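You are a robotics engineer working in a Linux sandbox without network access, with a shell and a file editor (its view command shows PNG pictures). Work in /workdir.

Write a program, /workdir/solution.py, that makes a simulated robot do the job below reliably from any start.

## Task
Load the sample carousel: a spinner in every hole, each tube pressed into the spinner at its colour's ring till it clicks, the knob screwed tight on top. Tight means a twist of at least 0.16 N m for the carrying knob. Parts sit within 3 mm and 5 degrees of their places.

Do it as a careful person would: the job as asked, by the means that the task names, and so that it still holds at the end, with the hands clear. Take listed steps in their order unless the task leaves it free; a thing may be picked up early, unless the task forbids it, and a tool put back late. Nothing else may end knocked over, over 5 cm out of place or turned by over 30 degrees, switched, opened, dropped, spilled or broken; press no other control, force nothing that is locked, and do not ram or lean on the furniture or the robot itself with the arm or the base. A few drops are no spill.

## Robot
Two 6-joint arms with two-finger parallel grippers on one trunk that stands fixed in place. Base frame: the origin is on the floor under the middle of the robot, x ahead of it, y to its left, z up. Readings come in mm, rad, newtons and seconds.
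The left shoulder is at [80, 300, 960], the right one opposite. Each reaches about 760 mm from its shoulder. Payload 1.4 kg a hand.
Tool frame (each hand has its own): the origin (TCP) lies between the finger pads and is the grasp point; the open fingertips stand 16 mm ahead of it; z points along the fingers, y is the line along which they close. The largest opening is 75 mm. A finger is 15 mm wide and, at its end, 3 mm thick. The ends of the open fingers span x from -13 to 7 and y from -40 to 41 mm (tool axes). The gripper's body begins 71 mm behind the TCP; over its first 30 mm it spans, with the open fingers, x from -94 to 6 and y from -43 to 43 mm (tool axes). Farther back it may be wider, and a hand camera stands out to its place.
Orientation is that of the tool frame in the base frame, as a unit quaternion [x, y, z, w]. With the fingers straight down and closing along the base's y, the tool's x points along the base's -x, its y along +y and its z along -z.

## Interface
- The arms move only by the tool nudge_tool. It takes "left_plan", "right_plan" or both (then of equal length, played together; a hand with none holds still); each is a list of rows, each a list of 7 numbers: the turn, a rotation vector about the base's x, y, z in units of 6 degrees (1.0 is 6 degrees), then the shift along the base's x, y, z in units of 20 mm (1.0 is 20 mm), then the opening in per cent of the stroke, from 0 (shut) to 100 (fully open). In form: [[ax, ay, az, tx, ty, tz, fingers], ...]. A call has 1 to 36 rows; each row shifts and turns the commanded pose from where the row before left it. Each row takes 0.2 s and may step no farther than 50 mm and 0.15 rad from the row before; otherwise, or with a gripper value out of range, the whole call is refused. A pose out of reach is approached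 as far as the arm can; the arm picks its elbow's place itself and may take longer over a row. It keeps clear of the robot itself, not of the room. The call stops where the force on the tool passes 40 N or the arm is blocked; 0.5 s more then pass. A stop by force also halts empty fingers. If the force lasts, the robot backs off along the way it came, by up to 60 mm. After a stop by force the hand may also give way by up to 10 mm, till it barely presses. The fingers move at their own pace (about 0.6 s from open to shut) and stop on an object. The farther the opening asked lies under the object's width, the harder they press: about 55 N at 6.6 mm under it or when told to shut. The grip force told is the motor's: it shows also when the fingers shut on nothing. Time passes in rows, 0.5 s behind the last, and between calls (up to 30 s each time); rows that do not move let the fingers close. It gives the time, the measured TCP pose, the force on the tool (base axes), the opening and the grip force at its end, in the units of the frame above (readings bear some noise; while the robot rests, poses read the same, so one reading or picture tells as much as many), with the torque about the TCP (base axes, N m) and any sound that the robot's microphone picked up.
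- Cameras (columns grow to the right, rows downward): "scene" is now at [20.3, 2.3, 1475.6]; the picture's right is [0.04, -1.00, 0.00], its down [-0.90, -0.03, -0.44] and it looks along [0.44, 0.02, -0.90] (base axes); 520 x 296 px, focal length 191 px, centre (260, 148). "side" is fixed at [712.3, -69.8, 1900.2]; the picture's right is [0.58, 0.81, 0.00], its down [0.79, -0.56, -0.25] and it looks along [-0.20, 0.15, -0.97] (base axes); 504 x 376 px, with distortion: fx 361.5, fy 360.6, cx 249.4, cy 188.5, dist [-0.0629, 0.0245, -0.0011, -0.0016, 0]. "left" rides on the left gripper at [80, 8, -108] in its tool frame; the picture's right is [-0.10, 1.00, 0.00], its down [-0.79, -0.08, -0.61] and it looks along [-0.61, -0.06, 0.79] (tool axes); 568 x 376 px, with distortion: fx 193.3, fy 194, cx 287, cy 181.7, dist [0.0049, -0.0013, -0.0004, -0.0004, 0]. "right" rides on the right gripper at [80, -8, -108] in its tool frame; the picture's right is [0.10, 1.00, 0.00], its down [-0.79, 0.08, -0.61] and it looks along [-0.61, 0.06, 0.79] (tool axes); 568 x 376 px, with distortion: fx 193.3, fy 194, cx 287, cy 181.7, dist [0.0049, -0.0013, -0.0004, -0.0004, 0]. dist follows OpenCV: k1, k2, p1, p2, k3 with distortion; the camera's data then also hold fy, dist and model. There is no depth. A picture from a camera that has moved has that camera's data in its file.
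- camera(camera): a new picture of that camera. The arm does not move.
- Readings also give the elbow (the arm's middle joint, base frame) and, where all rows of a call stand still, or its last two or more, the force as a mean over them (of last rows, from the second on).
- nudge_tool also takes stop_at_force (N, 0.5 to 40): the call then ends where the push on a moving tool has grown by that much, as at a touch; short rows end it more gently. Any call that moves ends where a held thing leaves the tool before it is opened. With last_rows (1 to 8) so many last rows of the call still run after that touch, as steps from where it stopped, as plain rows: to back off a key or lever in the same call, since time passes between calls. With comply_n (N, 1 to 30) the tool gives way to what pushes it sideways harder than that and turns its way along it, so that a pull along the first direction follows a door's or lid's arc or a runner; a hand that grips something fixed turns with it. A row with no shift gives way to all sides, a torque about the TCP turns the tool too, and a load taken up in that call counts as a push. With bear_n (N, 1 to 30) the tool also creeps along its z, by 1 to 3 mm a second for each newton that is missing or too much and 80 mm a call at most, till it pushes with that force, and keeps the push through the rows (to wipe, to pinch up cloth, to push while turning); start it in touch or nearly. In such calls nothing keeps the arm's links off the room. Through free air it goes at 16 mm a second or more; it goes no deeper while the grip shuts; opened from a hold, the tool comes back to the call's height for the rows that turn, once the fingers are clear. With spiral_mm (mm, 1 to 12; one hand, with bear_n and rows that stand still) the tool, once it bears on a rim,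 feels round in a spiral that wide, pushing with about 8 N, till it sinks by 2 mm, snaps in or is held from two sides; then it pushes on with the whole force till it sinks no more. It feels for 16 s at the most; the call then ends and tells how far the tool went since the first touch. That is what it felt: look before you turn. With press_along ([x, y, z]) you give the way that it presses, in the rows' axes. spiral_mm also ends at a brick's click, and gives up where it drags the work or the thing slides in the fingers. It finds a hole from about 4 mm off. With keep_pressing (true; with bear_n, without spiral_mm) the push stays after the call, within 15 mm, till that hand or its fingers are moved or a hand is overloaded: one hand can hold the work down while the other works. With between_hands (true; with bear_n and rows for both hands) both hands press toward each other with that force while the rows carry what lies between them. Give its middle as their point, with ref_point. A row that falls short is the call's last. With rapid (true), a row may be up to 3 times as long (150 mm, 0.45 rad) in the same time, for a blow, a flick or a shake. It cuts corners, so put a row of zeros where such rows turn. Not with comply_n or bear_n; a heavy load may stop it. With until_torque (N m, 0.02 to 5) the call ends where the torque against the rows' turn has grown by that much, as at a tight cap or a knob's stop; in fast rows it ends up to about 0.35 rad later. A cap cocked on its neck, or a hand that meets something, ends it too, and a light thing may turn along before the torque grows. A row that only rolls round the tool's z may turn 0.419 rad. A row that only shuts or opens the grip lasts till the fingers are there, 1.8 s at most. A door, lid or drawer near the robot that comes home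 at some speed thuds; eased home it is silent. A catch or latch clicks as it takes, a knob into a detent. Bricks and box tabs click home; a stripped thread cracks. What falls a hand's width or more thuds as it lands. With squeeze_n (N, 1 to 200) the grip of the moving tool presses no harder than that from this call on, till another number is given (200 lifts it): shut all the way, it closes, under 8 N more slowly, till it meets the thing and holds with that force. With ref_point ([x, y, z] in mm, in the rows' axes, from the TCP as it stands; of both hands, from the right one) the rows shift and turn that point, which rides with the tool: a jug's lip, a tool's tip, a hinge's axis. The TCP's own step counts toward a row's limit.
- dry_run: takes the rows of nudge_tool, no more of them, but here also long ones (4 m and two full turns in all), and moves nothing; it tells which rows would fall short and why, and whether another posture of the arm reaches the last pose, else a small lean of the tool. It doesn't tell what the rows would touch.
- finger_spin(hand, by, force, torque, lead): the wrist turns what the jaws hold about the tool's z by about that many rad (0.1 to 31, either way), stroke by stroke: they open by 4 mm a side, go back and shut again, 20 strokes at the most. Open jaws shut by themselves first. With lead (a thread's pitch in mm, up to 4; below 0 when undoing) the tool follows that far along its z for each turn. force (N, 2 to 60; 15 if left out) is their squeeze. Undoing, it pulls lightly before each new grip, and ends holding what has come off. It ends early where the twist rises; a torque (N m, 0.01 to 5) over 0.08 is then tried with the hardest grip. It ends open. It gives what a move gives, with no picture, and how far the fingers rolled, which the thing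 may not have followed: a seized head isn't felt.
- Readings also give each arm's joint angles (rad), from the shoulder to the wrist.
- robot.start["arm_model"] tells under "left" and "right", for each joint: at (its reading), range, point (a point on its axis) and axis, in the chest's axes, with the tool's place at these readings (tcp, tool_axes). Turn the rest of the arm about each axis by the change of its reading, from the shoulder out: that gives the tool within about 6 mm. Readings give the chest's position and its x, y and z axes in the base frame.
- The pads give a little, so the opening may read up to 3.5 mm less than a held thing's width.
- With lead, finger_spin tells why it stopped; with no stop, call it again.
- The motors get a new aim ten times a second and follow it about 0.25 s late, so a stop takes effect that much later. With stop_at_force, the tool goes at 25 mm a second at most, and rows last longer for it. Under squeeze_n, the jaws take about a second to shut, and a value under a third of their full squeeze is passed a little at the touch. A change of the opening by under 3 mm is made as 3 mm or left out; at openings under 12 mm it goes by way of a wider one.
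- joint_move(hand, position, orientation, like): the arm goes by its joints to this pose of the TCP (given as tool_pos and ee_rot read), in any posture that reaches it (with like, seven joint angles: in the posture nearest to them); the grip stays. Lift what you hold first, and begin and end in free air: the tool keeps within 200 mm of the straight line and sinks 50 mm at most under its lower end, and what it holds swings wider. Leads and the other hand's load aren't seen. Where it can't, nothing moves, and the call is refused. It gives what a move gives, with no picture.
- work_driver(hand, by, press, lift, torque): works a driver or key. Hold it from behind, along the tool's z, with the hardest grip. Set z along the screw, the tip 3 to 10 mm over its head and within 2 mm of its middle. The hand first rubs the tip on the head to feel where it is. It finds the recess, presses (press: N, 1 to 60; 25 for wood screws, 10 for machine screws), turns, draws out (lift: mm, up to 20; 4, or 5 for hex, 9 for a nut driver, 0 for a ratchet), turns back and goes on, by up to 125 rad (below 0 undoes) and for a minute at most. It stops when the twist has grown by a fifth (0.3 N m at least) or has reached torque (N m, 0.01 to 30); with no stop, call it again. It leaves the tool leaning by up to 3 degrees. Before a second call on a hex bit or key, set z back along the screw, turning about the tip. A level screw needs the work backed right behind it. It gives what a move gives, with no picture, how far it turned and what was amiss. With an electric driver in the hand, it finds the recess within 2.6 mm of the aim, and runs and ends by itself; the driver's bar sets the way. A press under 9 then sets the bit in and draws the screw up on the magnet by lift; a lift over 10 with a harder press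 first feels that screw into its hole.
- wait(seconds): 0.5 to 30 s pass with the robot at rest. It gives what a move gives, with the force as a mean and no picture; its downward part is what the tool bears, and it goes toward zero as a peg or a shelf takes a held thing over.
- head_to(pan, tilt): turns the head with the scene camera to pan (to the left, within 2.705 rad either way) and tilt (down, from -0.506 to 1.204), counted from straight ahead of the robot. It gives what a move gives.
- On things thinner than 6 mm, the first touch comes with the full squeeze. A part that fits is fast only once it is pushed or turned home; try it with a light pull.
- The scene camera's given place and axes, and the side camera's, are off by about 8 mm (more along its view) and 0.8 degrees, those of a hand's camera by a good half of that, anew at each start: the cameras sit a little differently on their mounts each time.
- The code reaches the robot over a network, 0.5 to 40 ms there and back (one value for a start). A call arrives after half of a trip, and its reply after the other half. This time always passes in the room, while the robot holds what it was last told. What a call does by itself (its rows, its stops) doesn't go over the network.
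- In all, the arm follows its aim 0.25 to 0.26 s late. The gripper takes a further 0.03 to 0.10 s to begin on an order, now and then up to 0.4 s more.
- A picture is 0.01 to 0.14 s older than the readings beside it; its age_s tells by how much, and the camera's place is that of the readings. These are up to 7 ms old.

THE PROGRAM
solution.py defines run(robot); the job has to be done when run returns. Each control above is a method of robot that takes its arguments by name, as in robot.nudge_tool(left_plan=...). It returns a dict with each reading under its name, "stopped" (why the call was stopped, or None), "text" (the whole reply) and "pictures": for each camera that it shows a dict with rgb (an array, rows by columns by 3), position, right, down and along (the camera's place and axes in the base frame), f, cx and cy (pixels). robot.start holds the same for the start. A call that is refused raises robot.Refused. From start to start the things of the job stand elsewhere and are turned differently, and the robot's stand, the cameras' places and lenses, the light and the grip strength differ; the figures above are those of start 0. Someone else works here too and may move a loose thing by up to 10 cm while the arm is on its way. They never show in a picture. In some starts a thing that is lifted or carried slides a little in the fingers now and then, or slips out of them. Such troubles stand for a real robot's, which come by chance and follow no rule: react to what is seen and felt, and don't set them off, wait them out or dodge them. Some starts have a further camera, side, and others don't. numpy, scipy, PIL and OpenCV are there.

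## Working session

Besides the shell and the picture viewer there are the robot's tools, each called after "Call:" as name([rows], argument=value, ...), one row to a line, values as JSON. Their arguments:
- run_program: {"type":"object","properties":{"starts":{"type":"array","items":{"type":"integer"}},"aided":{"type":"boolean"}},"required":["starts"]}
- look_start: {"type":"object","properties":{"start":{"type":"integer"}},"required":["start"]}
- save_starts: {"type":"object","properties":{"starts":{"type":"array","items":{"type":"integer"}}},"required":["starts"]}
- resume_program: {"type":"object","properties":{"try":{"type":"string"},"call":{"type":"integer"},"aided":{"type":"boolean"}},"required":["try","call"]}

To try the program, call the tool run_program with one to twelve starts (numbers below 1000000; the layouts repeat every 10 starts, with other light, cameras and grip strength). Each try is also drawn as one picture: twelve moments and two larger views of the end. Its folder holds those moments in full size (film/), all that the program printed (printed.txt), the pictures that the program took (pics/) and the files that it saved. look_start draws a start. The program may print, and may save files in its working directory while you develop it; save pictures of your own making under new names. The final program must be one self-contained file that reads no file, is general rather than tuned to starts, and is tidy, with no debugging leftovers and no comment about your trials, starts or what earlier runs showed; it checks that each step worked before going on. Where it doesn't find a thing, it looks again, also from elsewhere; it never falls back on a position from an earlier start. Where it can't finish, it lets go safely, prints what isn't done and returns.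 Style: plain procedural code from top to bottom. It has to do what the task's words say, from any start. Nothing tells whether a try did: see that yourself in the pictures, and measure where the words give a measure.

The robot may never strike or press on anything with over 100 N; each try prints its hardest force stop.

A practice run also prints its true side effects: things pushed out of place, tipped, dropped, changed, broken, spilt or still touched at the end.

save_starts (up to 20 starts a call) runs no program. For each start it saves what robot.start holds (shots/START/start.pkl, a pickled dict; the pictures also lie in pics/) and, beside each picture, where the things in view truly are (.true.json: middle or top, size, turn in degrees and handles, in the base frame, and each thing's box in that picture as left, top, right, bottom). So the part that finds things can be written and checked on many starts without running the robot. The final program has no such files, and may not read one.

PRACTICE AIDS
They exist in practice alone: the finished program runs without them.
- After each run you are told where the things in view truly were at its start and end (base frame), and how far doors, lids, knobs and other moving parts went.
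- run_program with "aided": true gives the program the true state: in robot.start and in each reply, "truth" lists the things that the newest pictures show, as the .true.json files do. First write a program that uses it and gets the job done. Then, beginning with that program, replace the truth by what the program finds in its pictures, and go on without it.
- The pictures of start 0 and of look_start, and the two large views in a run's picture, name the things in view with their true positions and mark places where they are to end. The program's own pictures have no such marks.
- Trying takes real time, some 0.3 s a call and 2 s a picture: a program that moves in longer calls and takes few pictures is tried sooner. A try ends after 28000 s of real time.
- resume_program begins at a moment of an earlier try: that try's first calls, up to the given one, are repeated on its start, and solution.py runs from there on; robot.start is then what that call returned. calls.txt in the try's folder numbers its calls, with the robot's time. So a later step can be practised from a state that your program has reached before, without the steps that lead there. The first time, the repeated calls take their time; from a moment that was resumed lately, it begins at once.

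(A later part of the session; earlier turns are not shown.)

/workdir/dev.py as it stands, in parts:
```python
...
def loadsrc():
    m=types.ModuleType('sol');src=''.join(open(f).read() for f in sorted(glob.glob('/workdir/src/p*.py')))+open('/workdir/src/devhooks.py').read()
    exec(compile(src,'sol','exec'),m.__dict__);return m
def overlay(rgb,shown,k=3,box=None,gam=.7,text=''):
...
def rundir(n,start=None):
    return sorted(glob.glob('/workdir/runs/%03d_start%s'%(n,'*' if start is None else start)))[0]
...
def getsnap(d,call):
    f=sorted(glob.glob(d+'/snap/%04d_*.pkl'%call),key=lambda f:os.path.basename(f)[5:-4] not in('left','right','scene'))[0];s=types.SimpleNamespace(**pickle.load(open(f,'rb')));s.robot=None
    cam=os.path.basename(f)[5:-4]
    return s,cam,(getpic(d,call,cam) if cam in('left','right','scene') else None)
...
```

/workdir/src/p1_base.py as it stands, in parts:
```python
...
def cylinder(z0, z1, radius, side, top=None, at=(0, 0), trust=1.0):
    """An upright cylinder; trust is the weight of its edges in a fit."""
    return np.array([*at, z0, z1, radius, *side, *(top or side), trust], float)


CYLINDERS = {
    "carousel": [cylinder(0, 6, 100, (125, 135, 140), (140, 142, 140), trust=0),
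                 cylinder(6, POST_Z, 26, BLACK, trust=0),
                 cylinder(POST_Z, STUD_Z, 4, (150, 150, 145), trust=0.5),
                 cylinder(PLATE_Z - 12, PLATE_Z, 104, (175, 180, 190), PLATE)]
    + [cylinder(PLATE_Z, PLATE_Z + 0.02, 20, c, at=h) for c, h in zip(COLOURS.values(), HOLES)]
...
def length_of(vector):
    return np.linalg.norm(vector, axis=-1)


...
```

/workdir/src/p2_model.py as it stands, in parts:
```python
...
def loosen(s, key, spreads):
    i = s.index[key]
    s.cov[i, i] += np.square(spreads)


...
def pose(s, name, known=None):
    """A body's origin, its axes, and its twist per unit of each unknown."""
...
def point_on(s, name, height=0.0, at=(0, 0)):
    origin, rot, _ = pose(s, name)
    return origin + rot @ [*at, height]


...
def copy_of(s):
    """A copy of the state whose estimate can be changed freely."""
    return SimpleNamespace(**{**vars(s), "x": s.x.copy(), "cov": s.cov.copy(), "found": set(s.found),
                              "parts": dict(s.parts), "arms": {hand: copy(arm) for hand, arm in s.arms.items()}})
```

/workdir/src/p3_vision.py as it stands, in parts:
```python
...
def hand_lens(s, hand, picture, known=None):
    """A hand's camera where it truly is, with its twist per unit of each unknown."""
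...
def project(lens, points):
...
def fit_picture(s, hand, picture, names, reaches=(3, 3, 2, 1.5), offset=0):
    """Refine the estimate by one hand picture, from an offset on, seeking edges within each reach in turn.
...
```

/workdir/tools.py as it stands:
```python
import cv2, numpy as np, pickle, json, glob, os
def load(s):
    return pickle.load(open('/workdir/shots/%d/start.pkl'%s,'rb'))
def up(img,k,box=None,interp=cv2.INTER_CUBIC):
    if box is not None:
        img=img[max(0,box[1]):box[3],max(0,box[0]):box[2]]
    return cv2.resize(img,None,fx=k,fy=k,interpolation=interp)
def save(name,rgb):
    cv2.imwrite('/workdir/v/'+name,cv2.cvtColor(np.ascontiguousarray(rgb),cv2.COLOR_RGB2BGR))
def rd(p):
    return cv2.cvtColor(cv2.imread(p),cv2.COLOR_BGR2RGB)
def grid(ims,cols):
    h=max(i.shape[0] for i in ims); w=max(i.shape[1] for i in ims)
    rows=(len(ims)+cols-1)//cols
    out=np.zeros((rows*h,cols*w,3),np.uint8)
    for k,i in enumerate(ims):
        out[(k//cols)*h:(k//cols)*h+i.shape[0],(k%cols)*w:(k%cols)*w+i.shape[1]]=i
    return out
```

Call:
run_program(starts=[37,33,36,39])

```text
start 37: the program ran to its end; ended at 915 s after 333 calls; force stops 0; side effects: none; picture: runs/024_start37/film.png
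truly, at the start (base frame, mm): sample carousel middle [589.0, 31.0, 839.0], turned -87.0 degrees; carousel spinner middle [425.0, 229.0, 783.0], turned -7.0 degrees; carousel spinner middle [431.0, 279.0, 783.0], turned 18.0 degrees; carousel spinner middle [437.0, 329.0, 783.0], turned 43.0 degrees; carousel spinner middle [443.0, 378.0, 783.0], turned 68.0 degrees; carousel spinner middle [479.0, 223.0, 783.0], turned 93.0 degrees; carousel spinner middle [485.0, 272.0, 783.0], turned 118.0 degrees; carousel spinner middle [491.0, 322.0, 783.0], turned 143.0 degrees; carousel spinner middle [497.0, 372.0, 783.0], turned 168.0 degrees; red-capped tube middle [518.0, -262.0, 836.0], turned 35.0 degrees; blue-capped tube middle [447.0, -251.0, 836.0], turned 35.0 degrees; yellow-capped tube middle [462.0, -179.0, 836.0], turned 35.0 degrees; green-capped tube middle [502.0, -334.0, 836.0], turned 35.0 degrees; white-capped tube middle [418.0, -210.0, 836.0], turned 35.0 degrees; purple-capped tube middle [489.0, -221.0, 836.0], turned 35.0 degrees; orange-capped tube middle [474.0, -293.0, 836.0], turned 35.0 degrees
truly, at the end (base frame, mm): sample carousel middle [589.0, 34.0, 839.0], turned -85.0 degrees; carousel spinner middle [425.0, 229.0, 783.0], turned -7.0 degrees; carousel spinner middle [431.0, 279.0, 783.0], turned 18.0 degrees; carousel spinner middle [437.0, 329.0, 783.0], turned 43.0 degrees; carousel spinner middle [443.0, 378.0, 783.0], turned 68.0 degrees; carousel spinner middle [479.0, 223.0, 783.0], turned 93.0 degrees; carousel spinner middle [485.0, 272.0, 783.0], turned 118.0 degrees; carousel spinner middle [491.0, 322.0, 783.0], turned 143.0 degrees; carousel spinner middle [497.0, 372.0, 783.0], turned 168.0 degrees; red-capped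 tube middle [518.0, -262.0, 836.0], turned 35.0 degrees; blue-capped tube middle [447.0, -251.0, 836.0], turned 35.0 degrees; yellow-capped tube middle [462.0, -179.0, 836.0], turned 35.0 degrees; green-capped tube middle [502.0, -334.0, 836.0], turned 35.0 degrees; white-capped tube middle [418.0, -210.0, 836.0], turned 35.0 degrees; purple-capped tube middle [489.0, -221.0, 836.0], turned 35.0 degrees; orange-capped tube middle [474.0, -293.0, 836.0], turned 35.0 degrees

start 33: the program ran to its end; ended at 202 s after 113 calls; force stops 0; side effects: carousel knob is still touched; picture: runs/024_start33/film.png
truly, at the start (base frame, mm): sample carousel middle [571.0, 79.0, 839.0], turned -95.0 degrees; carousel spinner middle [393.0, 276.0, 783.0], turned -39.0 degrees; carousel spinner middle [424.0, 315.0, 783.0], turned -14.0 degrees; carousel spinner middle [456.0, 354.0, 783.0], turned 11.0 degrees; carousel spinner middle [487.0, 393.0, 783.0], turned 36.0 degrees; carousel spinner middle [435.0, 243.0, 783.0], turned 61.0 degrees; carousel spinner middle [466.0, 282.0, 783.0], turned 86.0 degrees; carousel spinner middle [498.0, 320.0, 783.0], turned 111.0 degrees; carousel spinner middle [529.0, 359.0, 783.0], turned 136.0 degrees; red-capped tube middle [517.0, -217.0, 836.0], turned -7.0 degrees; blue-capped tube middle [471.0, -162.0, 836.0], turned -7.0 degrees; yellow-capped tube middle [531.0, -118.0, 836.0], turned -7.0 degrees; green-capped tube middle [458.0, -260.0, 836.0], turned -7.0 degrees; white-capped tube middle [477.0, -112.0, 836.0], turned -7.0 degrees; purple-capped tube middle [523.0, -167.0, 836.0], turned -7.0 degrees; orange-capped tube middle [463.0, -211.0, 836.0], turned -7.0 degrees
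truly, at the end (base frame, mm): sample carousel middle [570.0, 81.0, 840.0], turned -93.0 degrees; carousel spinner middle [393.0, 276.0, 783.0], turned -39.0 degrees; carousel spinner middle [424.0, 315.0, 783.0], turned -14.0 degrees; carousel spinner middle [456.0, 354.0, 783.0], turned 11.0 degrees; carousel spinner middle [487.0, 393.0, 783.0], turned 36.0 degrees; carousel spinner middle [435.0, 243.0, 783.0], turned 61.0 degrees; carousel spinner middle [466.0, 282.0, 783.0], turned 86.0 degrees; carousel spinner middle [498.0, 320.0, 783.0], turned 111.0 degrees; carousel spinner middle [529.0, 359.0, 783.0], turned 136.0 degrees; red-capped tube middle [517.0, -217.0, 836.0], turned -7.0 degrees; blue-capped tube middle [471.0, -162.0, 836.0], turned -7.0 degrees; yellow-capped tube middle [531.0, -118.0, 836.0], turned -7.0 degrees; green-capped tube middle [458.0, -260.0, 836.0], turned -7.0 degrees; white-capped tube middle [477.0, -112.0, 836.0], turned -7.0 degrees; purple-capped tube middle [523.0, -167.0, 836.0], turned -7.0 degrees; orange-capped tube middle [463.0, -211.0, 836.0], turned -7.0 degrees
Not done: the knob could not be lined up

start 36: the program ran to its end; ended at 203 s after 94 calls; force stops 0; side effects: none; picture: runs/024_start36/film.png
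truly, at the start (base frame, mm): sample carousel middle [628.0, 22.0, 839.0], turned -87.0 degrees; carousel spinner middle [481.0, 241.0, 783.0], turned 19.0 degrees; carousel spinner middle [464.0, 288.0, 783.0], turned 44.0 degrees; carousel spinner middle [448.0, 335.0, 783.0], turned 69.0 degrees; carousel spinner middle [431.0, 382.0, 783.0], turned 94.0 degrees; carousel spinner middle [532.0, 258.0, 783.0], turned 119.0 degrees; carousel spinner middle [515.0, 306.0, 783.0], turned 144.0 degrees; carousel spinner middle [499.0, 353.0, 783.0], turned 169.0 degrees; carousel spinner middle [482.0, 400.0, 783.0], turned -166.0 degrees; red-capped tube middle [546.0, -256.0, 836.0], turned -6.0 degrees; blue-capped tube middle [499.0, -202.0, 836.0], turned -6.0 degrees; yellow-capped tube middle [557.0, -158.0, 836.0], turned -6.0 degrees; green-capped tube middle [487.0, -301.0, 836.0], turned -6.0 degrees; white-capped tube middle [504.0, -152.0, 836.0], turned -6.0 degrees; purple-capped tube middle [550.0, -207.0, 836.0], turned -6.0 degrees; orange-capped tube middle [492.0, -251.0, 836.0], turned -6.0 degrees
truly, at the end (base frame, mm): sample carousel middle [628.0, 21.0, 839.0], turned -87.0 degrees; carousel spinner middle [481.0, 241.0, 783.0], turned 19.0 degrees; carousel spinner middle [464.0, 288.0, 783.0], turned 44.0 degrees; carousel spinner middle [448.0, 335.0, 783.0], turned 69.0 degrees; carousel spinner middle [431.0, 382.0, 783.0], turned 94.0 degrees; carousel spinner middle [532.0, 258.0, 783.0], turned 119.0 degrees; carousel spinner middle [515.0, 306.0, 783.0], turned 144.0 degrees; carousel spinner middle [499.0, 353.0, 783.0], turned 169.0 degrees; carousel spinner middle [482.0, 400.0, 783.0], turned -166.0 degrees; red-capped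 tube middle [546.0, -256.0, 836.0], turned -6.0 degrees; blue-capped tube middle [499.0, -202.0, 836.0], turned -6.0 degrees; yellow-capped tube middle [557.0, -158.0, 836.0], turned -6.0 degrees; green-capped tube middle [487.0, -301.0, 836.0], turned -6.0 degrees; white-capped tube middle [504.0, -152.0, 836.0], turned -6.0 degrees; purple-capped tube middle [550.0, -207.0, 836.0], turned -6.0 degrees; orange-capped tube middle [492.0, -251.0, 836.0], turned -6.0 degrees
Not done: the carousel is not where it was

start 39: the program ran to its end; ended at 707 s after 341 calls; force stops 0; side effects: none; picture: runs/024_start39/film.png
truly, at the start (base frame, mm): sample carousel middle [364.0, 433.0, 839.0], turned -48.0 degrees; carousel spinner middle [216.0, 563.0, 783.0], turned 31.0 degrees; carousel spinner middle [190.0, 606.0, 783.0], turned 56.0 degrees; carousel spinner middle [164.0, 649.0, 783.0], turned 81.0 degrees; carousel spinner middle [138.0, 692.0, 783.0], turned 106.0 degrees; carousel spinner middle [262.0, 591.0, 783.0], turned 131.0 degrees; carousel spinner middle [236.0, 634.0, 783.0], turned 156.0 degrees; carousel spinner middle [211.0, 677.0, 783.0], turned -179.0 degrees; carousel spinner middle [185.0, 720.0, 783.0], turned -154.0 degrees; red-capped tube middle [496.0, 159.0, 836.0], turned 22.0 degrees; blue-capped tube middle [429.0, 184.0, 836.0], turned 22.0 degrees; yellow-capped tube middle [460.0, 251.0, 836.0], turned 22.0 degrees; green-capped tube middle [465.0, 92.0, 836.0], turned 22.0 degrees; white-capped tube middle [410.0, 231.0, 836.0], turned 22.0 degrees; purple-capped tube middle [477.0, 205.0, 836.0], turned 22.0 degrees; orange-capped tube middle [446.0, 138.0, 836.0], turned 22.0 degrees
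truly, at the end (base frame, mm): sample carousel middle [364.0, 433.0, 839.0], turned -48.0 degrees; carousel spinner middle [216.0, 563.0, 783.0], turned 31.0 degrees; carousel spinner middle [190.0, 606.0, 783.0], turned 56.0 degrees; carousel spinner middle [164.0, 649.0, 783.0], turned 81.0 degrees; carousel spinner middle [138.0, 692.0, 783.0], turned 106.0 degrees; carousel spinner middle [262.0, 591.0, 783.0], turned 131.0 degrees; carousel spinner middle [236.0, 634.0, 783.0], turned 156.0 degrees; carousel spinner middle [211.0, 677.0, 783.0], turned -179.0 degrees; carousel spinner middle [185.0, 720.0, 783.0], turned -154.0 degrees; red-capped tube middle [496.0, 159.0, 836.0], turned 22.0 degrees; blue-capped tube middle [429.0, 184.0, 836.0], turned 22.0 degrees; yellow-capped tube middle [460.0, 251.0, 836.0], turned 22.0 degrees; green-capped tube middle [465.0, 92.0, 836.0], turned 22.0 degrees; white-capped tube middle [410.0, 231.0, 836.0], turned 22.0 degrees; purple-capped tube middle [477.0, 205.0, 836.0], turned 22.0 degrees; orange-capped tube middle [446.0, 138.0, 836.0], turned 22.0 degrees
```

```bash
cd /workdir; for k in 37 33 36 39; do echo "== $k"; grep -hE "TEXT|SPIRAL|ENTER|FAILED|MISSING" runs/024_start$k/log.txt | grep -v "until\|twist" | head -16 | cut -c1-330; done
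```

```text
== 37
[67 164s] ENTER [-1.59 -0.84  1.04] F [0.0, 1.0, -0.4] in hand [-0.04 -0.04 -0.14 -0.19  1.88]
[68 184s] TEXT nudge_tool None ['the left tool went since the first touch: [-0.1, 0.0, -0.2]']
[68 184s] SPIRAL F [0.3, -4.8, 6.9] 179.80 stopped None
[71 189s] ENTER [ 0.72 -0.24 -2.  ] F [-2.1, 0.3, 0.6] in hand [-0.14 -0.02  0.68 -0.17  3.17]
[71 189s] AFTER SPIRAL [ 0.72 -0.24 -2.  ] carousel moved [ 0.11 -0.12  0.  ] lean 3.11
[99 260s] ENTER [2.78 0.62 2.21] F [-2.0, 1.7, -0.1] in hand [ 0.26 -0.03  0.26  0.25  5.24]
[100 273s] TEXT nudge_tool stopped in row 3 (left hand): it sank and bears again, or is held from two sides; the commanded pose is now the measured one ['the left tool went since the first touch: [5.5, -1.7, -11.6]', 'stopped in row 3 (left hand): it sank and bears again, or is held from two sides; the commanded pose is now the 
[100 273s] SPIRAL F [-0.5, 0.6, 1.0] 242.30 stopped stopped in row 3 (left hand): it sank and bears again, or is held from two sides; the commanded pose is now the measured one
[103 277s] ENTER [14.2  -2.89 -9.8 ] F [0.1, -0.4, -0.2] in hand [ 0.46 -0.04  0.02  0.28  7.68]
[103 277s] AFTER SPIRAL [14.2  -2.89 -9.8 ] carousel moved [-0.51 -0.16  0.01] lean 2.11
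== 33
[66 155s] ENTER [-1.95 -0.04 -2.38] F [-0.5, 0.9, 0.2] in hand [-0.51 -0.12 -0.18 -0.    2.62]
[67 173s] TEXT nudge_tool None ['the left tool went since the first touch: [1.3, 1.3, -0.5]']
[67 173s] SPIRAL F [1.0, -7.4, 6.3] 165.10 stopped None
[70 177s] ENTER [-0.2  -0.54 -2.22] F [-4.8, 0.8, 1.6] in hand [-0.76 -0.1   0.96  0.01  3.63]
[70 177s] AFTER SPIRAL [-0.2  -0.54 -2.22] carousel moved [0.19 0.11 0.  ] lean 4.21
[113 260s] FAILED the knob could not be lined up Traceback (most recent call last):
== 36
[64 153s] ENTER [-1.87  0.36  1.43] F [-3.7, -2.7, 0.7] in hand [ 0.44  0.19 -0.13 -0.11  1.67]
[65 171s] TEXT nudge_tool None ['the right tool went since the first touch: [0.2, -0.2, -4.4]']
[65 171s] SPIRAL F [-10.0, -4.9, 6.9] 163.10 stopped None
[68 175s] ENTER [-1.63 -0.05 -1.89] F [-5.1, -3.4, 3.7] in hand [-0.35  0.19  0.87 -0.08  3.71]
[68 175s] AFTER SPIRAL [-1.63 -0.05 -1.89] carousel moved [-0.11  0.31  0.  ] lean 2.24
[78 193s] ENTER [ 2.15 -0.78  2.14] F [-0.3, 0.4, 1.0] in hand [-0.54  0.2   0.4   0.01  4.53]
[79 197s] TEXT nudge_tool stopped in row 3 (right hand): it sank and bears again, or is held from two sides; the commanded pose is now the measured one ['the right tool went since the first touch: [3.4, 2.0, -11.9]', 'stopped in row 3 (right hand): it sank and bears again, or is held from two sides; the commanded pose is now the
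[79 197s] SPIRAL F [-1.8, -1.2, 0.5] 177.00 stopped stopped in row 3 (right hand): it sank and bears again, or is held from two sides; the commanded pose is now the measured one
[82 201s] ENTER [11.97 -2.01 -9.67] F [-2.1, -1.2, -0.7] in hand [-0.4   0.2   0.41  0.03  4.83]
[82 201s] AFTER SPIRAL [11.97 -2.01 -9.67] carousel moved [-0.29  0.25 -0.01] lean 0.86
[94 227s] look left carousel:0.63/43 knob:0.05/118 ROOTS carousel:0.20/161 MISSING {'carousel'}
[94 227s] FAILED the carousel is not where it was Traceback (most recent call last):
== 39
[117 346s] ENTER [-0.33  0.06 -2.31] F [-1.0, 1.0, 0.2] in hand [-0.51 -0.08  0.43 -0.21  1.65]
[118 366s] TEXT nudge_tool None ['the left tool went since the first touch: [0.1, 0.0, -0.6]']
[118 366s] SPIRAL F [-2.9, 1.3, 6.9] 352.30 stopped None
[121 370s] ENTER [ 0.63  0.16 -2.71] F [-1.5, 0.5, 2.4] in hand [-0.38 -0.08  0.61 -0.25  0.92]
[121 370s] AFTER SPIRAL [ 0.63  0.16 -2.71] carousel moved [0.15 0.16 0.  ] lean 1.46
[133 396s] ENTER [ 2.7  -0.47  1.88] F [-1.6, 0.6, 2.3] in hand [-0.37 -0.1   0.82 -0.43  1.86]
[134 415s] TEXT nudge_tool None ['the left tool went since the first touch: [-1.4, 1.8, 0.1]']
[134 415s] SPIRAL F [3.3, -1.4, 6.3] 390.90 stopped None
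[137 419s] ENTER [4.38 0.38 2.05] F [0.0, 0.7, 1.8] in hand [-0.23 -0.09  0.85 -0.46  2.15]
[137 419s] AFTER SPIRAL [4.38 0.38 2.05] carousel moved [-0.05  0.07  0.  ] lean 1.04
[148 439s] ENTER [1.87 1.72 1.9 ] F [-2.6, -0.2, 4.2] in hand [-0.36 -0.07  0.93 -0.66  2.76]
[149 457s] TEXT nudge_tool None ['the left tool went since the first touch: [0.0, -0.3, 0.0]']
[149 457s] SPIRAL F [0.2, -0.6, 8.8] 425.70 stopped None
[152 461s] ENTER [3.16 1.26 1.93] F [-1.3, 0.0, 3.1] in hand [-0.14 -0.07  0.87 -0.66  3.11]
[152 461s] AFTER SPIRAL [3.16 1.26 1.93] carousel moved [-0.08  0.37  0.  ] lean 0.61
[172 500s] ENTER [ 0.11 -0.14 -2.4 ] F [2.6, 0.7, 1.6] in hand [-0.4  -0.06  1.32 -0.64  3.95]
```

```bash
cd /workdir; for k in 37 39; do echo "== $k"; grep -hE "STROKE|TWIST|relaxed" runs/024_start$k/log.txt | sed 's/^\[[^]]*\] //' | cut -c1-260 | awk 'NR<4 || NR>30'; done
```

```text
== 37
TWIST asked -58.50 went -57.70 T0 [0.0, 0.0, 0.0] T [0.02, -0.03, 0.0] F [-4.6, 0.1, -0.4] open 34.70 tcp off [  6.49 -11.28] was [15.26 -4.25] stopped None
STROKE 0 height 6.63 carousel [603.79  35.81 162.69]
TWIST asked -126.00 went -125.38 T0 [-0.07, 0.06, -0.02] T [0.03, -0.04, 0.01] F [-6.0, -0.1, -0.2] open 0.00 tcp off [-1.62  1.92] was [ 2.17 -2.11] stopped None
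TWIST asked -126.00 went -125.65 T0 [0.01, -0.02, 0.0] T [-0.01, -0.03, 0.04] F [-6.8, 0.3, -0.6] open 0.00 tcp off [0.54 1.16] was [ 0.71 -0.22] stopped None
STROKE 15 height 7.66 carousel [603.29  35.42 163.61]
TWIST asked -126.00 went -125.87 T0 [-0.03, 0.0, -0.01] T [0.03, 0.01, 0.06] F [-6.3, -0.8, 0.1] open 0.00 tcp off [0.75 0.8 ] was [-0.57  0.35] stopped None
STROKE 16 height 7.67 carousel [603.32  35.38 163.7 ]
TWIST asked -126.00 went -125.79 T0 [0.0, 0.03, 0.02] T [0.02, -0.05, 0.04] F [-6.7, -1.1, -0.5] open 0.00 tcp off [1.21 2.02] was [-0.23 -0.02] stopped None
STROKE 17 height 7.67 carousel [603.52  35.37 163.72]
TWIST asked -126.00 went -125.59 T0 [0.0, -0.01, -0.03] T [0.03, -0.05, 0.06] F [-6.6, -1.2, -1.5] open 0.00 tcp off [1.42 2.8 ] was [-1.32 -0.15] stopped None
STROKE 18 height 6.99 carousel [603.6   35.28 163.73]
TWIST asked -126.00 went -125.60 T0 [0.02, 0.02, -0.02] T [0.04, -0.03, 0.05] F [-5.5, -0.3, -1.0] open 0.00 tcp off [2.21 1.82] was [-1.1   1.17] stopped None
STROKE 19 height 6.99 carousel [603.57  35.2  163.74]
TWIST asked -126.00 went -125.57 T0 [0.0, 0.01, -0.05] T [-0.01, -0.07, 0.05] F [-5.0, -0.6, -1.1] open 0.30 tcp off [0.72 2.53] was [-1.3  -0.04] stopped None
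STROKE 20 height 6.97 carousel [603.44  35.21 163.79]
TWIST asked -126.00 went -125.63 T0 [-0.04, -0.02, 0.01] T [0.01, 0.0, 0.03] F [-6.7, -0.7, -0.4] open 1.00 tcp off [1.85 1.07] was [-0.32  1.16] stopped None
STROKE 21 height 6.98 carousel [603.54  35.18 163.79]
TWIST asked -126.00 went -125.83 T0 [-0.06, -0.03, 0.01] T [0.01, -0.02, 0.05] F [-7.2, 0.2, -0.3] open 0.00 tcp off [1.53 0.91] was [-0.26  0.71] stopped None
STROKE 22 height 6.98 carousel [603.58  35.24 163.84]
TWIST asked -126.00 went -125.50 T0 [0.02, 0.0, 0.0] T [0.02, -0.06, 0.07] F [-6.4, -0.5, -1.0] open 0.00 tcp off [1.75 2.74] was [ 0.14 -0.1 ] stopped None
STROKE 23 height 6.98 carousel [603.48  35.29 163.82]
TWIST asked -126.00 went -125.61 T0 [0.01, 0.02, -0.02] T [0.04, -0.02, 0.06] F [-6.3, 0.1, -1.1] open 0.00 tcp off [1.78 2.41] was [-1.49  0.28] stopped None
STROKE 24 height 6.98 carousel [603.53  35.17 163.77]
TWIST asked -126.00 went -125.54 T0 [-0.01, -0.01, 0.03] T [0.01, -0.01, 0.07] F [-6.4, -0.5, -0.6] open 0.00 tcp off [1.02 2.29] was [-0.27  0.28] stopped None
STROKE 25 height 6.97 carousel [603.47  35.13 163.59]
TWIST asked -126.00 went -125.44 T0 [0.03, 0.0, 0.01] T [0.01, -0.04, 0.01] F [-6.6, 0.3, -0.6] open 0.20 tcp off [0.13 2.79] was [ 0.09 -0.42] stopped None
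== 39
TWIST asked -99.00 went -98.26 T0 [0.18, 0.29, 0.05] T [-0.16, 0.24, 0.06] F [-0.7, -1.2, -1.2] open 34.90 tcp off [ 0.01 -0.28] was [0.2  0.11] stopped None
STROKE 0 height 7.62 carousel [378.67 421.63 198.41]
TWIST asked -132.00 went -6.20 T0 [-0.02, -0.01, -0.01] T [0.08, 0.07, -0.07] F [-1.6, 0.2, 0.6] open 35.10 tcp off [ 0.7  -0.95] was [-0.12 -0.39] stopped stopped in row 4 (left hand): the torque grew by the amount asked; the commanded pose is now the measure
relaxed T [0.03, 0.22, 0.09] F [2.1, 0.2, 0.7]
STROKE 10 height 7.66 carousel [378.94 421.28 198.24]
TWIST asked -132.00 went -7.43 T0 [0.01, -0.01, -0.03] T [0.1, 0.23, -0.04] F [-0.3, 0.3, 0.4] open 34.60 tcp off [-0.5  -0.66] was [-0.21 -0.19] stopped stopped in row 5 (left hand): the torque grew by the amount asked; the commanded pose is now the measured 
relaxed T [0.07, 0.2, 0.08] F [2.8, 0.4, 0.3]
STROKE 11 height 7.57 carousel [378.93 421.19 198.24]
TWIST asked -132.00 went -7.14 T0 [-0.01, -0.07, -0.01] T [0.06, 0.3, -0.06] F [0.1, 1.9, -0.6] open 34.90 tcp off [-0.71 -0.32] was [-0.38  0.16] stopped stopped in row 4 (left hand): the torque grew by the amount asked; the commanded pose is now the measured
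relaxed T [0.01, 0.3, 0.0] F [2.8, 0.1, 0.3]
STROKE 12 height 7.49 carousel [378.86 421.29 198.26]
TWIST asked -132.00 went -4.33 T0 [-0.02, -0.04, 0.0] T [0.12, 0.2, -0.05] F [-0.8, 0.6, -0.6] open 34.90 tcp off [-0.31 -0.77] was [ 0.18 -0.51] stopped stopped in row 4 (left hand): the torque grew by the amount asked; the commanded pose is now the measured 
relaxed T [0.02, 0.16, -0.01] F [1.1, 0.2, 0.2]
STROKE 13 height 7.59 carousel [378.91 421.18 198.24]
TWIST asked -132.00 went -6.38 T0 [0.01, 0.04, 0.01] T [0.06, 0.24, -0.05] F [-0.8, 0.4, 0.4] open 34.90 tcp off [-0.56  0.46] was [-0.49  0.54] stopped stopped in row 4 (left hand): the torque grew by the amount asked; the commanded pose is now the measured o
relaxed T [0.04, 0.21, 0.06] F [0.0, 1.8, -0.1]
STROKE 14 height 7.50 carousel [378.93 421.16 198.25]
TWIST asked -132.00 went -6.85 T0 [0.01, -0.01, 0.01] T [0.1, 0.25, -0.07] F [-1.2, 0.2, -0.1] open 34.60 tcp off [-0.17 -0.51] was [-0.36 -0.22] stopped stopped in row 4 (left hand): the torque grew by the amount asked; the commanded pose is now the measured 
relaxed T [-0.01, 0.31, 0.05] F [0.3, 0.7, -0.7]
STROKE 15 height 7.44 carousel [378.94 421.13 198.24]
TWIST asked -132.00 went -6.82 T0 [0.02, 0.09, -0.01] T [0.1, 0.11, -0.05] F [-1.4, 0.3, 0.5] open 34.90 tcp off [-0.39 -0.63] was [-0.72 -0.01] stopped stopped in row 4 (left hand): the torque grew by the amount asked; the commanded pose is now the measured o
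relaxed T [0.03, 0.21, 0.04] F [2.2, -0.8, 0.6]
STROKE 16 height 7.41 carousel [378.9  421.22 198.24]
TWIST asked -132.00 went -6.03 T0 [0.04, -0.04, 0.03] T [0.08, 0.14, -0.06] F [-1.6, -0.1, -1.0] open 34.90 tcp off [-0.37 -1.56] was [-0.55 -0.65] stopped stopped in row 4 (left hand): the torque grew by the amount asked; the commanded pose is now the measure
relaxed T [0.03, 0.22, 0.04] F [0.9, 0.3, -0.4]
STROKE 17 height 7.43 carousel [378.94 421.24 198.26]
TWIST asked -132.00 went -6.62 T0 [0.01, -0.09, 0.03] T [0.04, 0.19, -0.05] F [-0.5, 1.3, -0.3] open 34.90 tcp off [-0.39 -0.37] was [-0.32 -0.45] stopped stopped in row 4 (left hand): the torque grew by the amount asked; the commanded pose is now the measured
relaxed T [0.08, 0.26, 0.02] F [1.3, 0.9, 0.0]
STROKE 18 height 7.43 carousel [378.92 421.21 198.23]
TWIST asked -132.00 went -7.24 T0 [-0.02, -0.04, -0.01] T [0.14, 0.23, -0.04] F [-0.7, 1.6, -0.7] open 34.60 tcp off [-0.49 -0.83] was [-0.28 -0.41] stopped stopped in row 5 (left hand): the torque grew by the amount asked; the commanded pose is now the measur
relaxed T [0.03, 0.08, -0.02] F [0.8, 0.1, 0.1]
STROKE 19 height 7.37 carousel [378.89 421.26 198.25]
TWIST asked -132.00 went -7.70 T0 [0.03, -0.03, 0.06] T [0.07, 0.33, -0.06] F [-0.3, 1.8, -0.6] open 34.90 tcp off [-0.1 -1.5] was [ 0.04 -0.54] stopped stopped in row 4 (left hand): the torque grew by the amount asked; the commanded pose is now the measured o
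relaxed T [0.07, 0.24, 0.03] F [1.0, 0.3, -1.0]
STROKE 20 height 7.39 carousel [378.87 421.22 198.25]
TWIST asked -132.00 went -4.76 T0 [-0.01, -0.02, -0.01] T [0.02, 0.01, -0.06] F [-2.4, 1.3, -0.1] open 35.10 tcp off [-0.06  0.33] was [-0.35  0.75] stopped stopped in row 4 (left hand): the torque grew by the amount asked; the commanded pose is now the measur
relaxed T [0.05, 0.21, 0.04] F [0.6, -0.9, 0.5]
STROKE 21 height 7.36 carousel [378.91 421.18 198.23]
TWIST asked -132.00 went -7.39 T0 [0.01, 0.0, 0.04] T [0.07, 0.2, -0.07] F [-1.0, 1.0, 0.0] open 34.80 tcp off [ 0.02 -0.46] was [-0.16  0.11] stopped stopped in row 5 (left hand): the torque grew by the amount asked; the commanded pose is now the measured one
relaxed T [0.07, 0.19, 0.03] F [1.2, 0.3, -0.4]
STROKE 22 height 7.31 carousel [378.88 421.16 198.23]
TWIST asked -132.00 went -5.24 T0 [0.03, -0.08, -0.02] T [0.08, 0.2, -0.07] F [-1.0, -0.1, 0.1] open 34.60 tcp off [ 0.03 -0.41] was [-0.27 -0.  ] stopped stopped in row 4 (left hand): the torque grew by the amount asked; the commanded pose is now the measured
relaxed T [0.04, 0.29, -0.03] F [2.4, 0.0, 1.1]
STROKE 23 height 7.27 carousel [378.86 421.15 198.21]
TWIST asked -132.00 went -8.68 T0 [0.01, -0.06, 0.02] T [0.01, 0.28, -0.06] F [0.0, 1.2, -0.5] open 34.90 tcp off [-0.25 -0.33] was [-0.66  0.04] stopped stopped in row 4 (left hand): the torque grew by the amount asked; the commanded pose is now the measured 
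relaxed T [0.02, 0.38, 0.02] F [1.2, 0.9, 0.4]
STROKE 24 height 7.27 carousel [378.92 421.2  198.24]
TWIST asked -132.00 went -4.66 T0 [-0.01, -0.06, -0.03] T [0.08, 0.2, -0.07] F [-1.6, 0.8, -0.2] open 34.90 tcp off [-0.3  -0.93] was [-0.28 -0.24] stopped stopped in row 4 (left hand): the torque grew by the amount asked; the commanded pose is now the measure
relaxed T [-0.01, 0.18, 0.03] F [1.9, 0.0, -0.4]
STROKE 25 height 7.18 carousel [378.95 421.09 198.25]
TWIST asked -132.00 went -8.26 T0 [-0.01, -0.1, 0.0] T [0.14, 0.14, -0.03] F [-1.7, 0.9, 0.4] open 34.80 tcp off [-0.02  0.25] was [-0.47  0.78] stopped stopped in row 5 (left hand): the torque grew by the amount asked; the commanded pose is now the measured o
relaxed T [0.0, 0.08, 0.05] F [2.2, -0.8, 0.7]
```

```bash
cd /workdir; for k in 31 33 34 38; do echo "== $k"; sed -n '/PLAN knob/,/KNOB ON/p' runs/022_start$k/log.txt | grep -E "PLAN|ENTER|lowered|view" | cut -c1-150; done; sed -n '/PLAN knob/,/SPIRAL/p' runs/024_start33/log.txt | grep -E "look|line up|ENTER|view" | cut -c1-200
```

```text
== 31
[877 2694s] PLAN knob to None left cost 0.11 tilt 51.00 depth 8.00
[891 2726s] view right az 70.00 dist 270 dip 14.00 aside 0.00 hidden 0.00
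[907 2781s] lowered to [ 2.29 -1.29  5.51] [ 2.12 -1.21] 38.22
[913 2794s] view right az 10.00 dist 390 dip 14.00 aside -0.30 hidden 0.00
[917 2809s] lowered to [1.08 0.64 2.52] [1.   0.68] 34.38
[918 2813s] lowered to [-0.07  0.68 -1.84] [0.   0.65] 34.89
[921 2821s] ENTER [-0.72 -0.13 -2.23] F [-2.4, 1.6, -0.7] in hand [ 0.17  0.06 -0.05 -0.09 -2.1 ]
== 33
[788 2435s] PLAN knob to None left cost 0.08 tilt 51.00 depth 8.00
[802 2469s] view right az 80.00 dist 270 dip 14.00 aside -0.30 hidden 0.00
[820 2517s] lowered to [0.2  0.47 1.67] [0.15 0.5 ] 79.81
[821 2521s] lowered to [0.2  0.47 1.67] [0.15 0.5 ] 79.81
[822 2525s] lowered to [0.07 0.15 1.66] [0.01 0.18] 79.81
[825 2532s] ENTER [-0.05  0.26  1.76] F [0.4, -0.1, 1.3] in hand [ 0.64 -0.   -0.38  0.22  2.83]
[832 2547s] view right az 20.00 dist 390 dip 22.00 aside -0.55 hidden 0.00
[836 2560s] lowered to [ 1.18 -0.37  2.04] [ 1.11 -0.33] 81.02
[837 2564s] lowered to [ 1.34 -0.25  1.95] [ 1.28 -0.21] 80.90
[838 2568s] lowered to [ 2.   -0.86  3.02] [ 1.9 -0.8] 80.79
[842 2577s] lowered to [ 0.16 -0.51  2.12] [ 0.09 -0.47] 78.90
[843 2580s] lowered to [ 0.52 -0.72  1.79] [ 0.46 -0.68] 78.78
[844 2584s] lowered to [ 0.52 -0.72  1.79] [ 0.46 -0.68] 78.78
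[847 2590s] ENTER [ 1.07 -1.69  2.61] F [0.9, -1.5, 1.0] in hand [-0.1   0.01 -0.3   0.22  2.87]
[854 2605s] view right az 90.00 dist 270 dip 14.00 aside -0.55 hidden 0.00
[858 2621s] lowered to [0.28 0.06 2.59] [0.19 0.11] 80.79
[859 2625s] lowered to [ 0.64 -0.14  2.87] [ 0.54 -0.09] 80.79
[860 2629s] lowered to [ 0.61 -1.11  2.58] [ 0.53 -1.06] 80.67
[863 2638s] ENTER [ 1.38 -1.21  2.53] F [1.4, -0.7, 0.6] in hand [ 0.35  0.   -0.36  0.25  3.11]
[867 2649s] lowered to [-0.55 -0.13  0.89] [-0.59 -0.11] 80.67
[868 2654s] lowered to [-0.55 -0.13  0.89] [-0.59 -0.11] 80.67
[869 2658s] lowered to [-0.94 -1.04  0.89] [-0.97 -1.03] 80.67
[872 2666s] ENTER [-1.05  0.08 -1.93] F [0.6, -0.3, 2.2] in hand [ 0.33 -0.   -0.23  0.25  4.62]
== 34
[803 2522s] PLAN knob to None left cost 0.18 tilt 51.00 depth 8.00
[816 2551s] view right az 70.00 dist 270 dip 14.00 aside 0.00 hidden 0.00
[832 2592s] lowered to [-0.04  0.49  1.61] [-0.09  0.51] 62.68
[833 2595s] lowered to [0.77 0.05 2.81] [0.69 0.1 ] 62.40
[834 2598s] lowered to [ 0.76 -0.02  2.81] [0.68 0.02] 62.40
[837 2605s] ENTER [ 2.14 -0.28  2.78] F [-0.8, 0.7, -1.1] in hand [ 0.39 -0.02  0.54  0.22  2.64]
[845 2624s] view right az 10.00 dist 470 dip 22.00 aside 0.00 hidden 0.00
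[855 2656s] lowered to [-0.16  0.27  1.95] [-0.23  0.3 ] 64.11
[856 2660s] lowered to [-0.05 -0.31  2.59] [-0.13 -0.26] 64.00
[857 2665s] lowered to [-0.23  0.39  1.74] [-0.28  0.42] 64.11
[860 2672s] ENTER [-0.13 -0.22  2.01] F [1.2, -0.9, 1.8] in hand [-0.09 -0.05  0.54  0.35  2.79]
[867 2688s] lowered to [-0.34  0.63  2.11] [-0.4   0.66] 64.92
[868 2692s] lowered to [-0.34  0.63  2.11] [-0.4   0.66] 64.92
[869 2696s] lowered to [-0.03  0.46  1.7 ] [-0.09  0.49] 64.80
[872 2704s] ENTER [ 0.23 -0.28  2.18] F [-1.4, 1.3, 4.5] in hand [-0.54 -0.06  0.77  0.41  3.07]
[879 2719s] view right az 80.00 dist 270 dip 14.00 aside -0.30 hidden 0.00
[883 2734s] lowered to [ 0.41 -0.09  1.68] [ 0.36 -0.06] 64.57
[884 2739s] lowered to [0.76 0.3  1.97] [0.69 0.33] 64.52
[885 2744s] lowered to [ 0.58 -0.09  1.97] [ 0.52 -0.06] 64.52
[888 2752s] ENTER [ 2.27 -0.39  2.67] F [0.2, -0.7, -0.4] in hand [ 0.29 -0.1   0.66  0.54  3.68]
[898 2786s] lowered to [-0.25  0.88  1.  ] [-0.28  0.89] 66.69
[899 2791s] lowered to [0.18 0.99 0.52] [0.16 0.99] 66.58
[900 2796s] lowered to [0.18 0.99 0.52] [0.16 0.99] 66.58
[903 2806s] ENTER [-0.09  0.06  1.22] F [1.2, -0.3, 0.4] in hand [ 0.66 -0.14  0.6   0.59  4.07]
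[910 2822s] view right az 10.00 dist 470 dip 22.00 aside 0.00 hidden 0.00
[914 2843s] lowered to [-0.33 -1.02  0.59] [-0.35 -1.01] 66.58
[915 2847s] lowered to [-0.33 -1.02  0.59] [-0.35 -1.01] 66.58
[916 2851s] lowered to [-0.19 -1.1   0.89] [-0.22 -1.08] 66.52
[919 2860s] ENTER [-1.01 -0.11 -1.97] F [0.8, -0.8, 0.2] in hand [ 0.06 -0.12  0.74  0.63  5.26]
== 38
[818 2561s] PLAN knob to None left cost 0.14 tilt 51.00 depth 8.00
[833 2595s] view right az 80.00 dist 270 dip 14.00 aside -0.30 hidden 0.00
[842 2617s] lowered to [-0.37  0.59 -2.17] [-0.29  0.54] 65.37
[845 2625s] ENTER [-0.02 -0.22 -2.14] F [0.5, -1.1, 1.3] in hand [-0.84 -0.03 -0.2   0.49 -2.19]
[37 93s] look left blackT:0.93/30 carousel:0.89/28 greenT:0.91/32 knob:0.65/82 orangeT:0.43/30 S1:0.88/103 S2:0.84/67 S5:0.77/44 Srack:0.84/55 tube rack:1.00/30 ROOTS knob:0.65/82 Srack:0.85/272 tube 
[40 97s] look left blackT:0.88/26 blueT:0.84/31 carousel:1.00/19 greenT:0.76/34 knob:0.51/102 orangeT:0.57/30 redT:0.81/16 S1:0.72/108 S2:0.25/8 Srack:0.68/34 tube rack:1.00/26 ROOTS knob:0.51/102 Sra
[42 100s] look left blackT:0.85/26 blueT:0.77/31 carousel:1.00/18 greenT:0.79/34 knob:0.55/102 orangeT:0.53/30 redT:0.50/10 S1:0.72/106 S2:0.59/17 Srack:0.65/34 tube rack:1.00/27 ROOTS knob:0.55/102 S
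[45 107s] look left blackT:0.96/26 blueT:0.87/30 carousel:0.89/71 greenT:0.97/32 knob:0.57/70 orangeT:0.57/30 purpleT:0.77/13 redT:0.87/31 S1:0.72/102 S2:0.70/27 Srack:0.75/48 tube rack:1.00/48 whiteT
[46 108s] look right blackT:1.00/30 blueT:1.00/12 carousel:0.86/180 greenT:1.00/32 orangeT:1.00/32 redT:1.00/30 tube rack:0.97/68 whiteT:1.00/29 yellowT:0.78/9 ROOTS tube rack:0.98/242 carousel:0.86/1
[47 114s] view right az 80.00 dist 270 dip 14.00 aside -0.30 hidden 0.00
[49 120s] look left carousel:0.85/223 knob:0.73/85 ROOTS carousel:0.85/223 
[50 121s] look right carousel:0.86/156 knob:0.62/21 S1:0.62/26 S2:0.58/12 S3:0.42/12 S4:0.91/22 S5:0.77/43 S6:0.78/41 S7:0.78/32 S8:0.75/28 ROOTS Srack:0.74/220 carousel:0.86/156 
[50 121s] line up: miss [-0.84 -1.77] gap 27.22 lean 1.16 in hand [-0.87 -0.01 -0.08 -0.01  2.08]
[55 132s] look left carousel:0.83/263 knob:0.73/84 ROOTS carousel:0.83/263 
[56 134s] look right carousel:0.86/152 knob:0.63/19 S1:0.72/25 S2:0.64/11 S3:0.64/14 S4:0.77/22 S5:0.81/42 S6:0.88/41 S7:0.69/32 S8:0.75/28 ROOTS Srack:0.77/219 carousel:0.86/152 
[56 134s] line up: miss [0.06 0.95] gap 13.85 lean 0.43 in hand [-0.69 -0.07 -0.13  0.04  2.39]
[61 147s] look left carousel:0.85/262 knob:0.72/85 ROOTS carousel:0.85/262 
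[62 149s] look right carousel:0.92/149 knob:0.72/18 S1:0.68/25 S2:0.67/15 S3:0.73/15 S4:0.82/22 S5:0.78/40 S6:0.80/41 S7:0.72/32 S8:0.64/28 ROOTS Srack:0.74/222 carousel:0.92/149 
[62 149s] line up: miss [ 0.08 -0.03] gap 14.04 lean 0.44 in hand [-0.6  -0.09 -0.13  0.07  2.47]
[65 154s] look left carousel:0.79/350 knob:0.67/81 ROOTS carousel:0.79/350 
[66 155s] look right carousel:0.90/143 knob:0.75/12 S1:0.72/25 S2:0.64/14 S3:0.80/15 S4:0.82/22 S5:0.80/40 S6:0.88/41 S7:0.72/32 S8:0.61/28 ROOTS Srack:0.76/221 carousel:0.90/143 
[66 155s] ENTER [-1.95 -0.04 -2.38] F [-0.5, 0.9, 0.2] in hand [-0.51 -0.12 -0.18 -0.    2.62]
```

```bash
cd /workdir; cat > t34.py <<'E'
from dev import *
M=loadsrc()
ims=[]
L=[(22,31,921),(22,33,872),(22,34,919),(22,38,845),(24,37,71),(24,33,66),(24,33,70),(24,36,68),(24,39,117),(24,39,121),(24,39,172)]
for r,st,c in L:
    out=[]
    for cc in (c-1,c):
        s,cam,pic=getsnap(rundir(r,st),cc)
        M.loosen(s,'knob',[2,.2,1,0.01,0.06]);M.loosen(s,'carousel',[1,1,.01])
        res=M.fit_picture(s,cam,pic,['carousel','knob']+([cam] if 0 else []))
        foot,axes,_=M.pose(s,'knob');al=(foot-M.point_on(s,'carousel',M.STUD_Z))@axes
        out.append('%s %s tilt %.1f lean %.1f %.2f/%d'%(cam[0],al,s.x[s.index['knob'][4]]/M.DEG,M.length_of(axes[:2,2])/M.DEG,*res.get('knob',(0,0))))
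        if (r,st,c) in L[:4]+L[5:6]+L[7:8]:
            l=M.hand_lens(s,cam,pic);u=M.project(l,M.point_on(s,'knob',15)[None])[0];u=(np.array([567,375])-u).astype(int)
            h=45 if cc<c else 22
            ims.append(cv2.resize(overlay(pic['rgb'],s.shown,k=(4 if cc<c else 8),box=(u[0]-h,u[1]-h,u[0]+h,u[1]+h),gam=.5),(260,260)))
    print(r,st,c,*out,sep=' | ')
save('t34.png',np.vstack([np.hstack(ims[0::2]),np.hstack(ims[1::2])]))
E
python t34.py
```

```text
22 | 31 | 921 | l [-1.76  0.02 -2.47] tilt -1.4 lean 0.8 0.68/71 | r [ 0.66  0.82 -2.69] tilt -2.4 lean 0.2 0.75/16
22 | 33 | 872 | l [-1.34 -0.1  -2.7 ] tilt 6.1 lean 2.5 0.63/84 | r [-0.49 -0.06 -2.32] tilt 3.0 lean 0.6 0.73/11
22 | 34 | 919 | l [-1.91  0.32 -2.87] tilt 8.6 lean 4.3 0.79/80 | r [-0.75 -0.12 -1.76] tilt 5.7 lean 1.5 1.00/9
22 | 38 | 845 | l [-1.45  0.1  -2.73] tilt -0.5 lean 1.2 0.58/71 | r [-0.02 -0.33 -2.28] tilt -1.9 lean 0.3 0.86/14
24 | 37 | 71 | l [-0.73 -0.19 -2.61] tilt 8.7 lean 2.7 0.71/89 | r [ 0.69  0.71 -2.21] tilt 3.6 lean 2.7 0.75/12
24 | 33 | 66 | l [-2.11 -0.03 -2.38] tilt 2.6 lean 2.2 0.65/81 | r [-0.74  0.51 -2.71] tilt 1.1 lean 1.0 1.00/12
24 | 33 | 70 | l [-1.77 -0.16 -2.67] tilt 8.2 lean 2.9 0.79/75 | r [-0.31  0.16 -2.42] tilt 4.1 lean 3.9 0.64/11
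24 | 36 | 68 | r [-2.95 -0.16 -2.77] tilt 9.2 lean 3.2 0.92/77 | l [-0.64  0.58 -1.95] tilt 2.8 lean 3.1 0.67/3
24 | 39 | 117 | l [-0.34  0.11 -2.14] tilt 0.7 lean 1.4 0.89/35 | r [ 0.37  0.38 -2.74] tilt -0.2 lean 1.5 0.43/21
24 | 39 | 121 | l [ 0.41  0.13 -2.56] tilt 0.4 lean 1.8 0.82/34 | r [ 0.61  0.68 -2.91] tilt 0.1 lean 1.9 0.37/19
24 | 39 | 172 | l [ 0.05 -0.16 -2.35] tilt 3.5 lean 0.8 0.84/37 | r [ 0.3   0.03 -2.64] tilt 2.5 lean 1.7 0.45/20
```

View /workdir/v/t34.png

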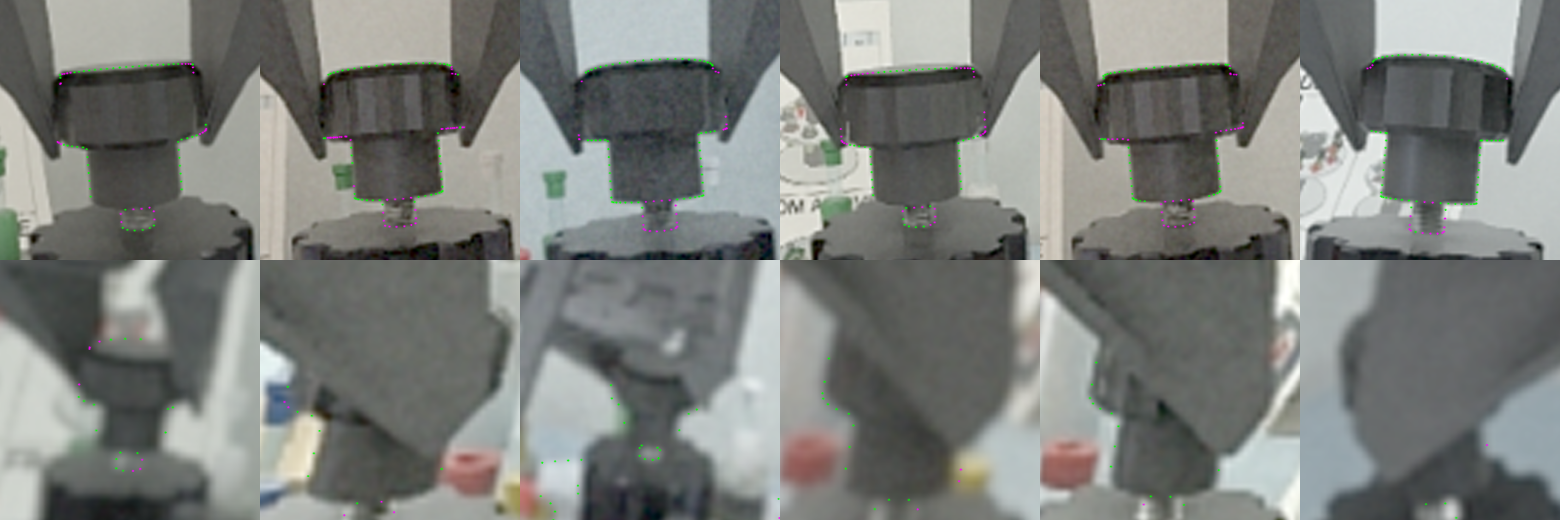

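```bash
cd /workdir; cat > t35.py <<'E'
from dev import *
M=loadsrc()
L=[(22,31,921),(22,33,872),(22,34,919),(22,38,845),(24,37,71),(24,33,66),(24,36,68),(24,39,117),(24,39,172)]
S=[getsnap(rundir(r,st),c-1) for r,st,c in L]
def ev(p):
    r1,z1,r2,z2,r3,z3=p
    M.CYLINDERS['knob']=[M.cylinder(0,z1,r1,(25,25,27)),M.cylinder(z1,z2,r2,(28,28,30)),M.cylinder(z2,z3,r3,(32,32,33))]
    o=[]
    for s0,cam,pic in S:
        s=M.copy_of(s0);M.loosen(s,'knob',[2,.2,1,0.01,0.06]);M.loosen(s,'carousel',[1,1,.01])
        res=M.fit_picture(s,cam,pic,['carousel','knob'])
        foot,axes,_=M.pose(s,'knob');al=(foot-M.point_on(s,'carousel',M.STUD_Z))@axes
        e,rest,ok=s.shown;k=e.owners=='knob'
        o.append((al[0],al[2],s.x[s.index['knob'][4]]/M.DEG,res['knob'][0],np.minimum(rest[k]**2,1).mean()))
    o=np.array(o);return o
p=np.array([10.8,15,17.5,27.5,15.5,30]);cost=lambda o:o[:,4].mean()+0.03*(o[:,0]**2).mean()
best=cost(o:=ev(p));print(p,o.mean(0),o.std(0),best)
for step in (1,.5):
  for it in range(2):
    for j,d in enumerate((.2,.6,.4,.8,.8,.6)):
        for sg in (1,-1):
            q=p.copy();q[j]+=sg*d*step;c=cost(o2:=ev(q))
            if c<best: best,p,o=c,q,o2;break
    print(p,o.mean(0),o.std(0),round(best,3),flush=True)
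print(o.T)
E
python t35.py
```

```text
[10.8 15.  17.5 27.5 15.5 30. ] [-1.39 -2.56  4.17  0.74  0.32] [0.88 0.23 3.89 0.11 0.11] 0.40185126083116335
[11.  15.  17.1 28.3 16.3 30. ] [-0.48 -2.84  4.32  0.82  0.26] [0.8  0.22 4.51 0.09 0.09] 0.287
[11.  15.  16.7 29.1 16.3 30. ] [-0.54 -2.82  4.24  0.83  0.24] [0.77 0.22 4.74 0.09 0.08] 0.27
[10.9 14.7 16.5 29.1 16.3 30.3] [-0.31 -2.85  3.76  0.82  0.23] [0.63 0.16 3.44 0.09 0.09] 0.247
[10.9 15.  16.3 29.5 16.3 30.3] [-0.36 -2.94  4.05  0.85  0.21] [0.65 0.21 4.5  0.09 0.08] 0.231
[[-0.74 -0.13 -0.3   0.25  0.85 -1.02 -1.31 -0.87  0.02]
 [-2.98 -3.37 -3.03 -2.96 -2.79 -2.69 -2.88 -2.66 -3.12]
 [-1.92  8.63  8.44 -2.6   8.66  2.67  8.9   0.16  3.48]
 [ 0.77  0.92  0.89  0.73  0.88  0.7   0.97  0.88  0.86]
 [ 0.27  0.16  0.16  0.35  0.19  0.31  0.08  0.19  0.22]]
```

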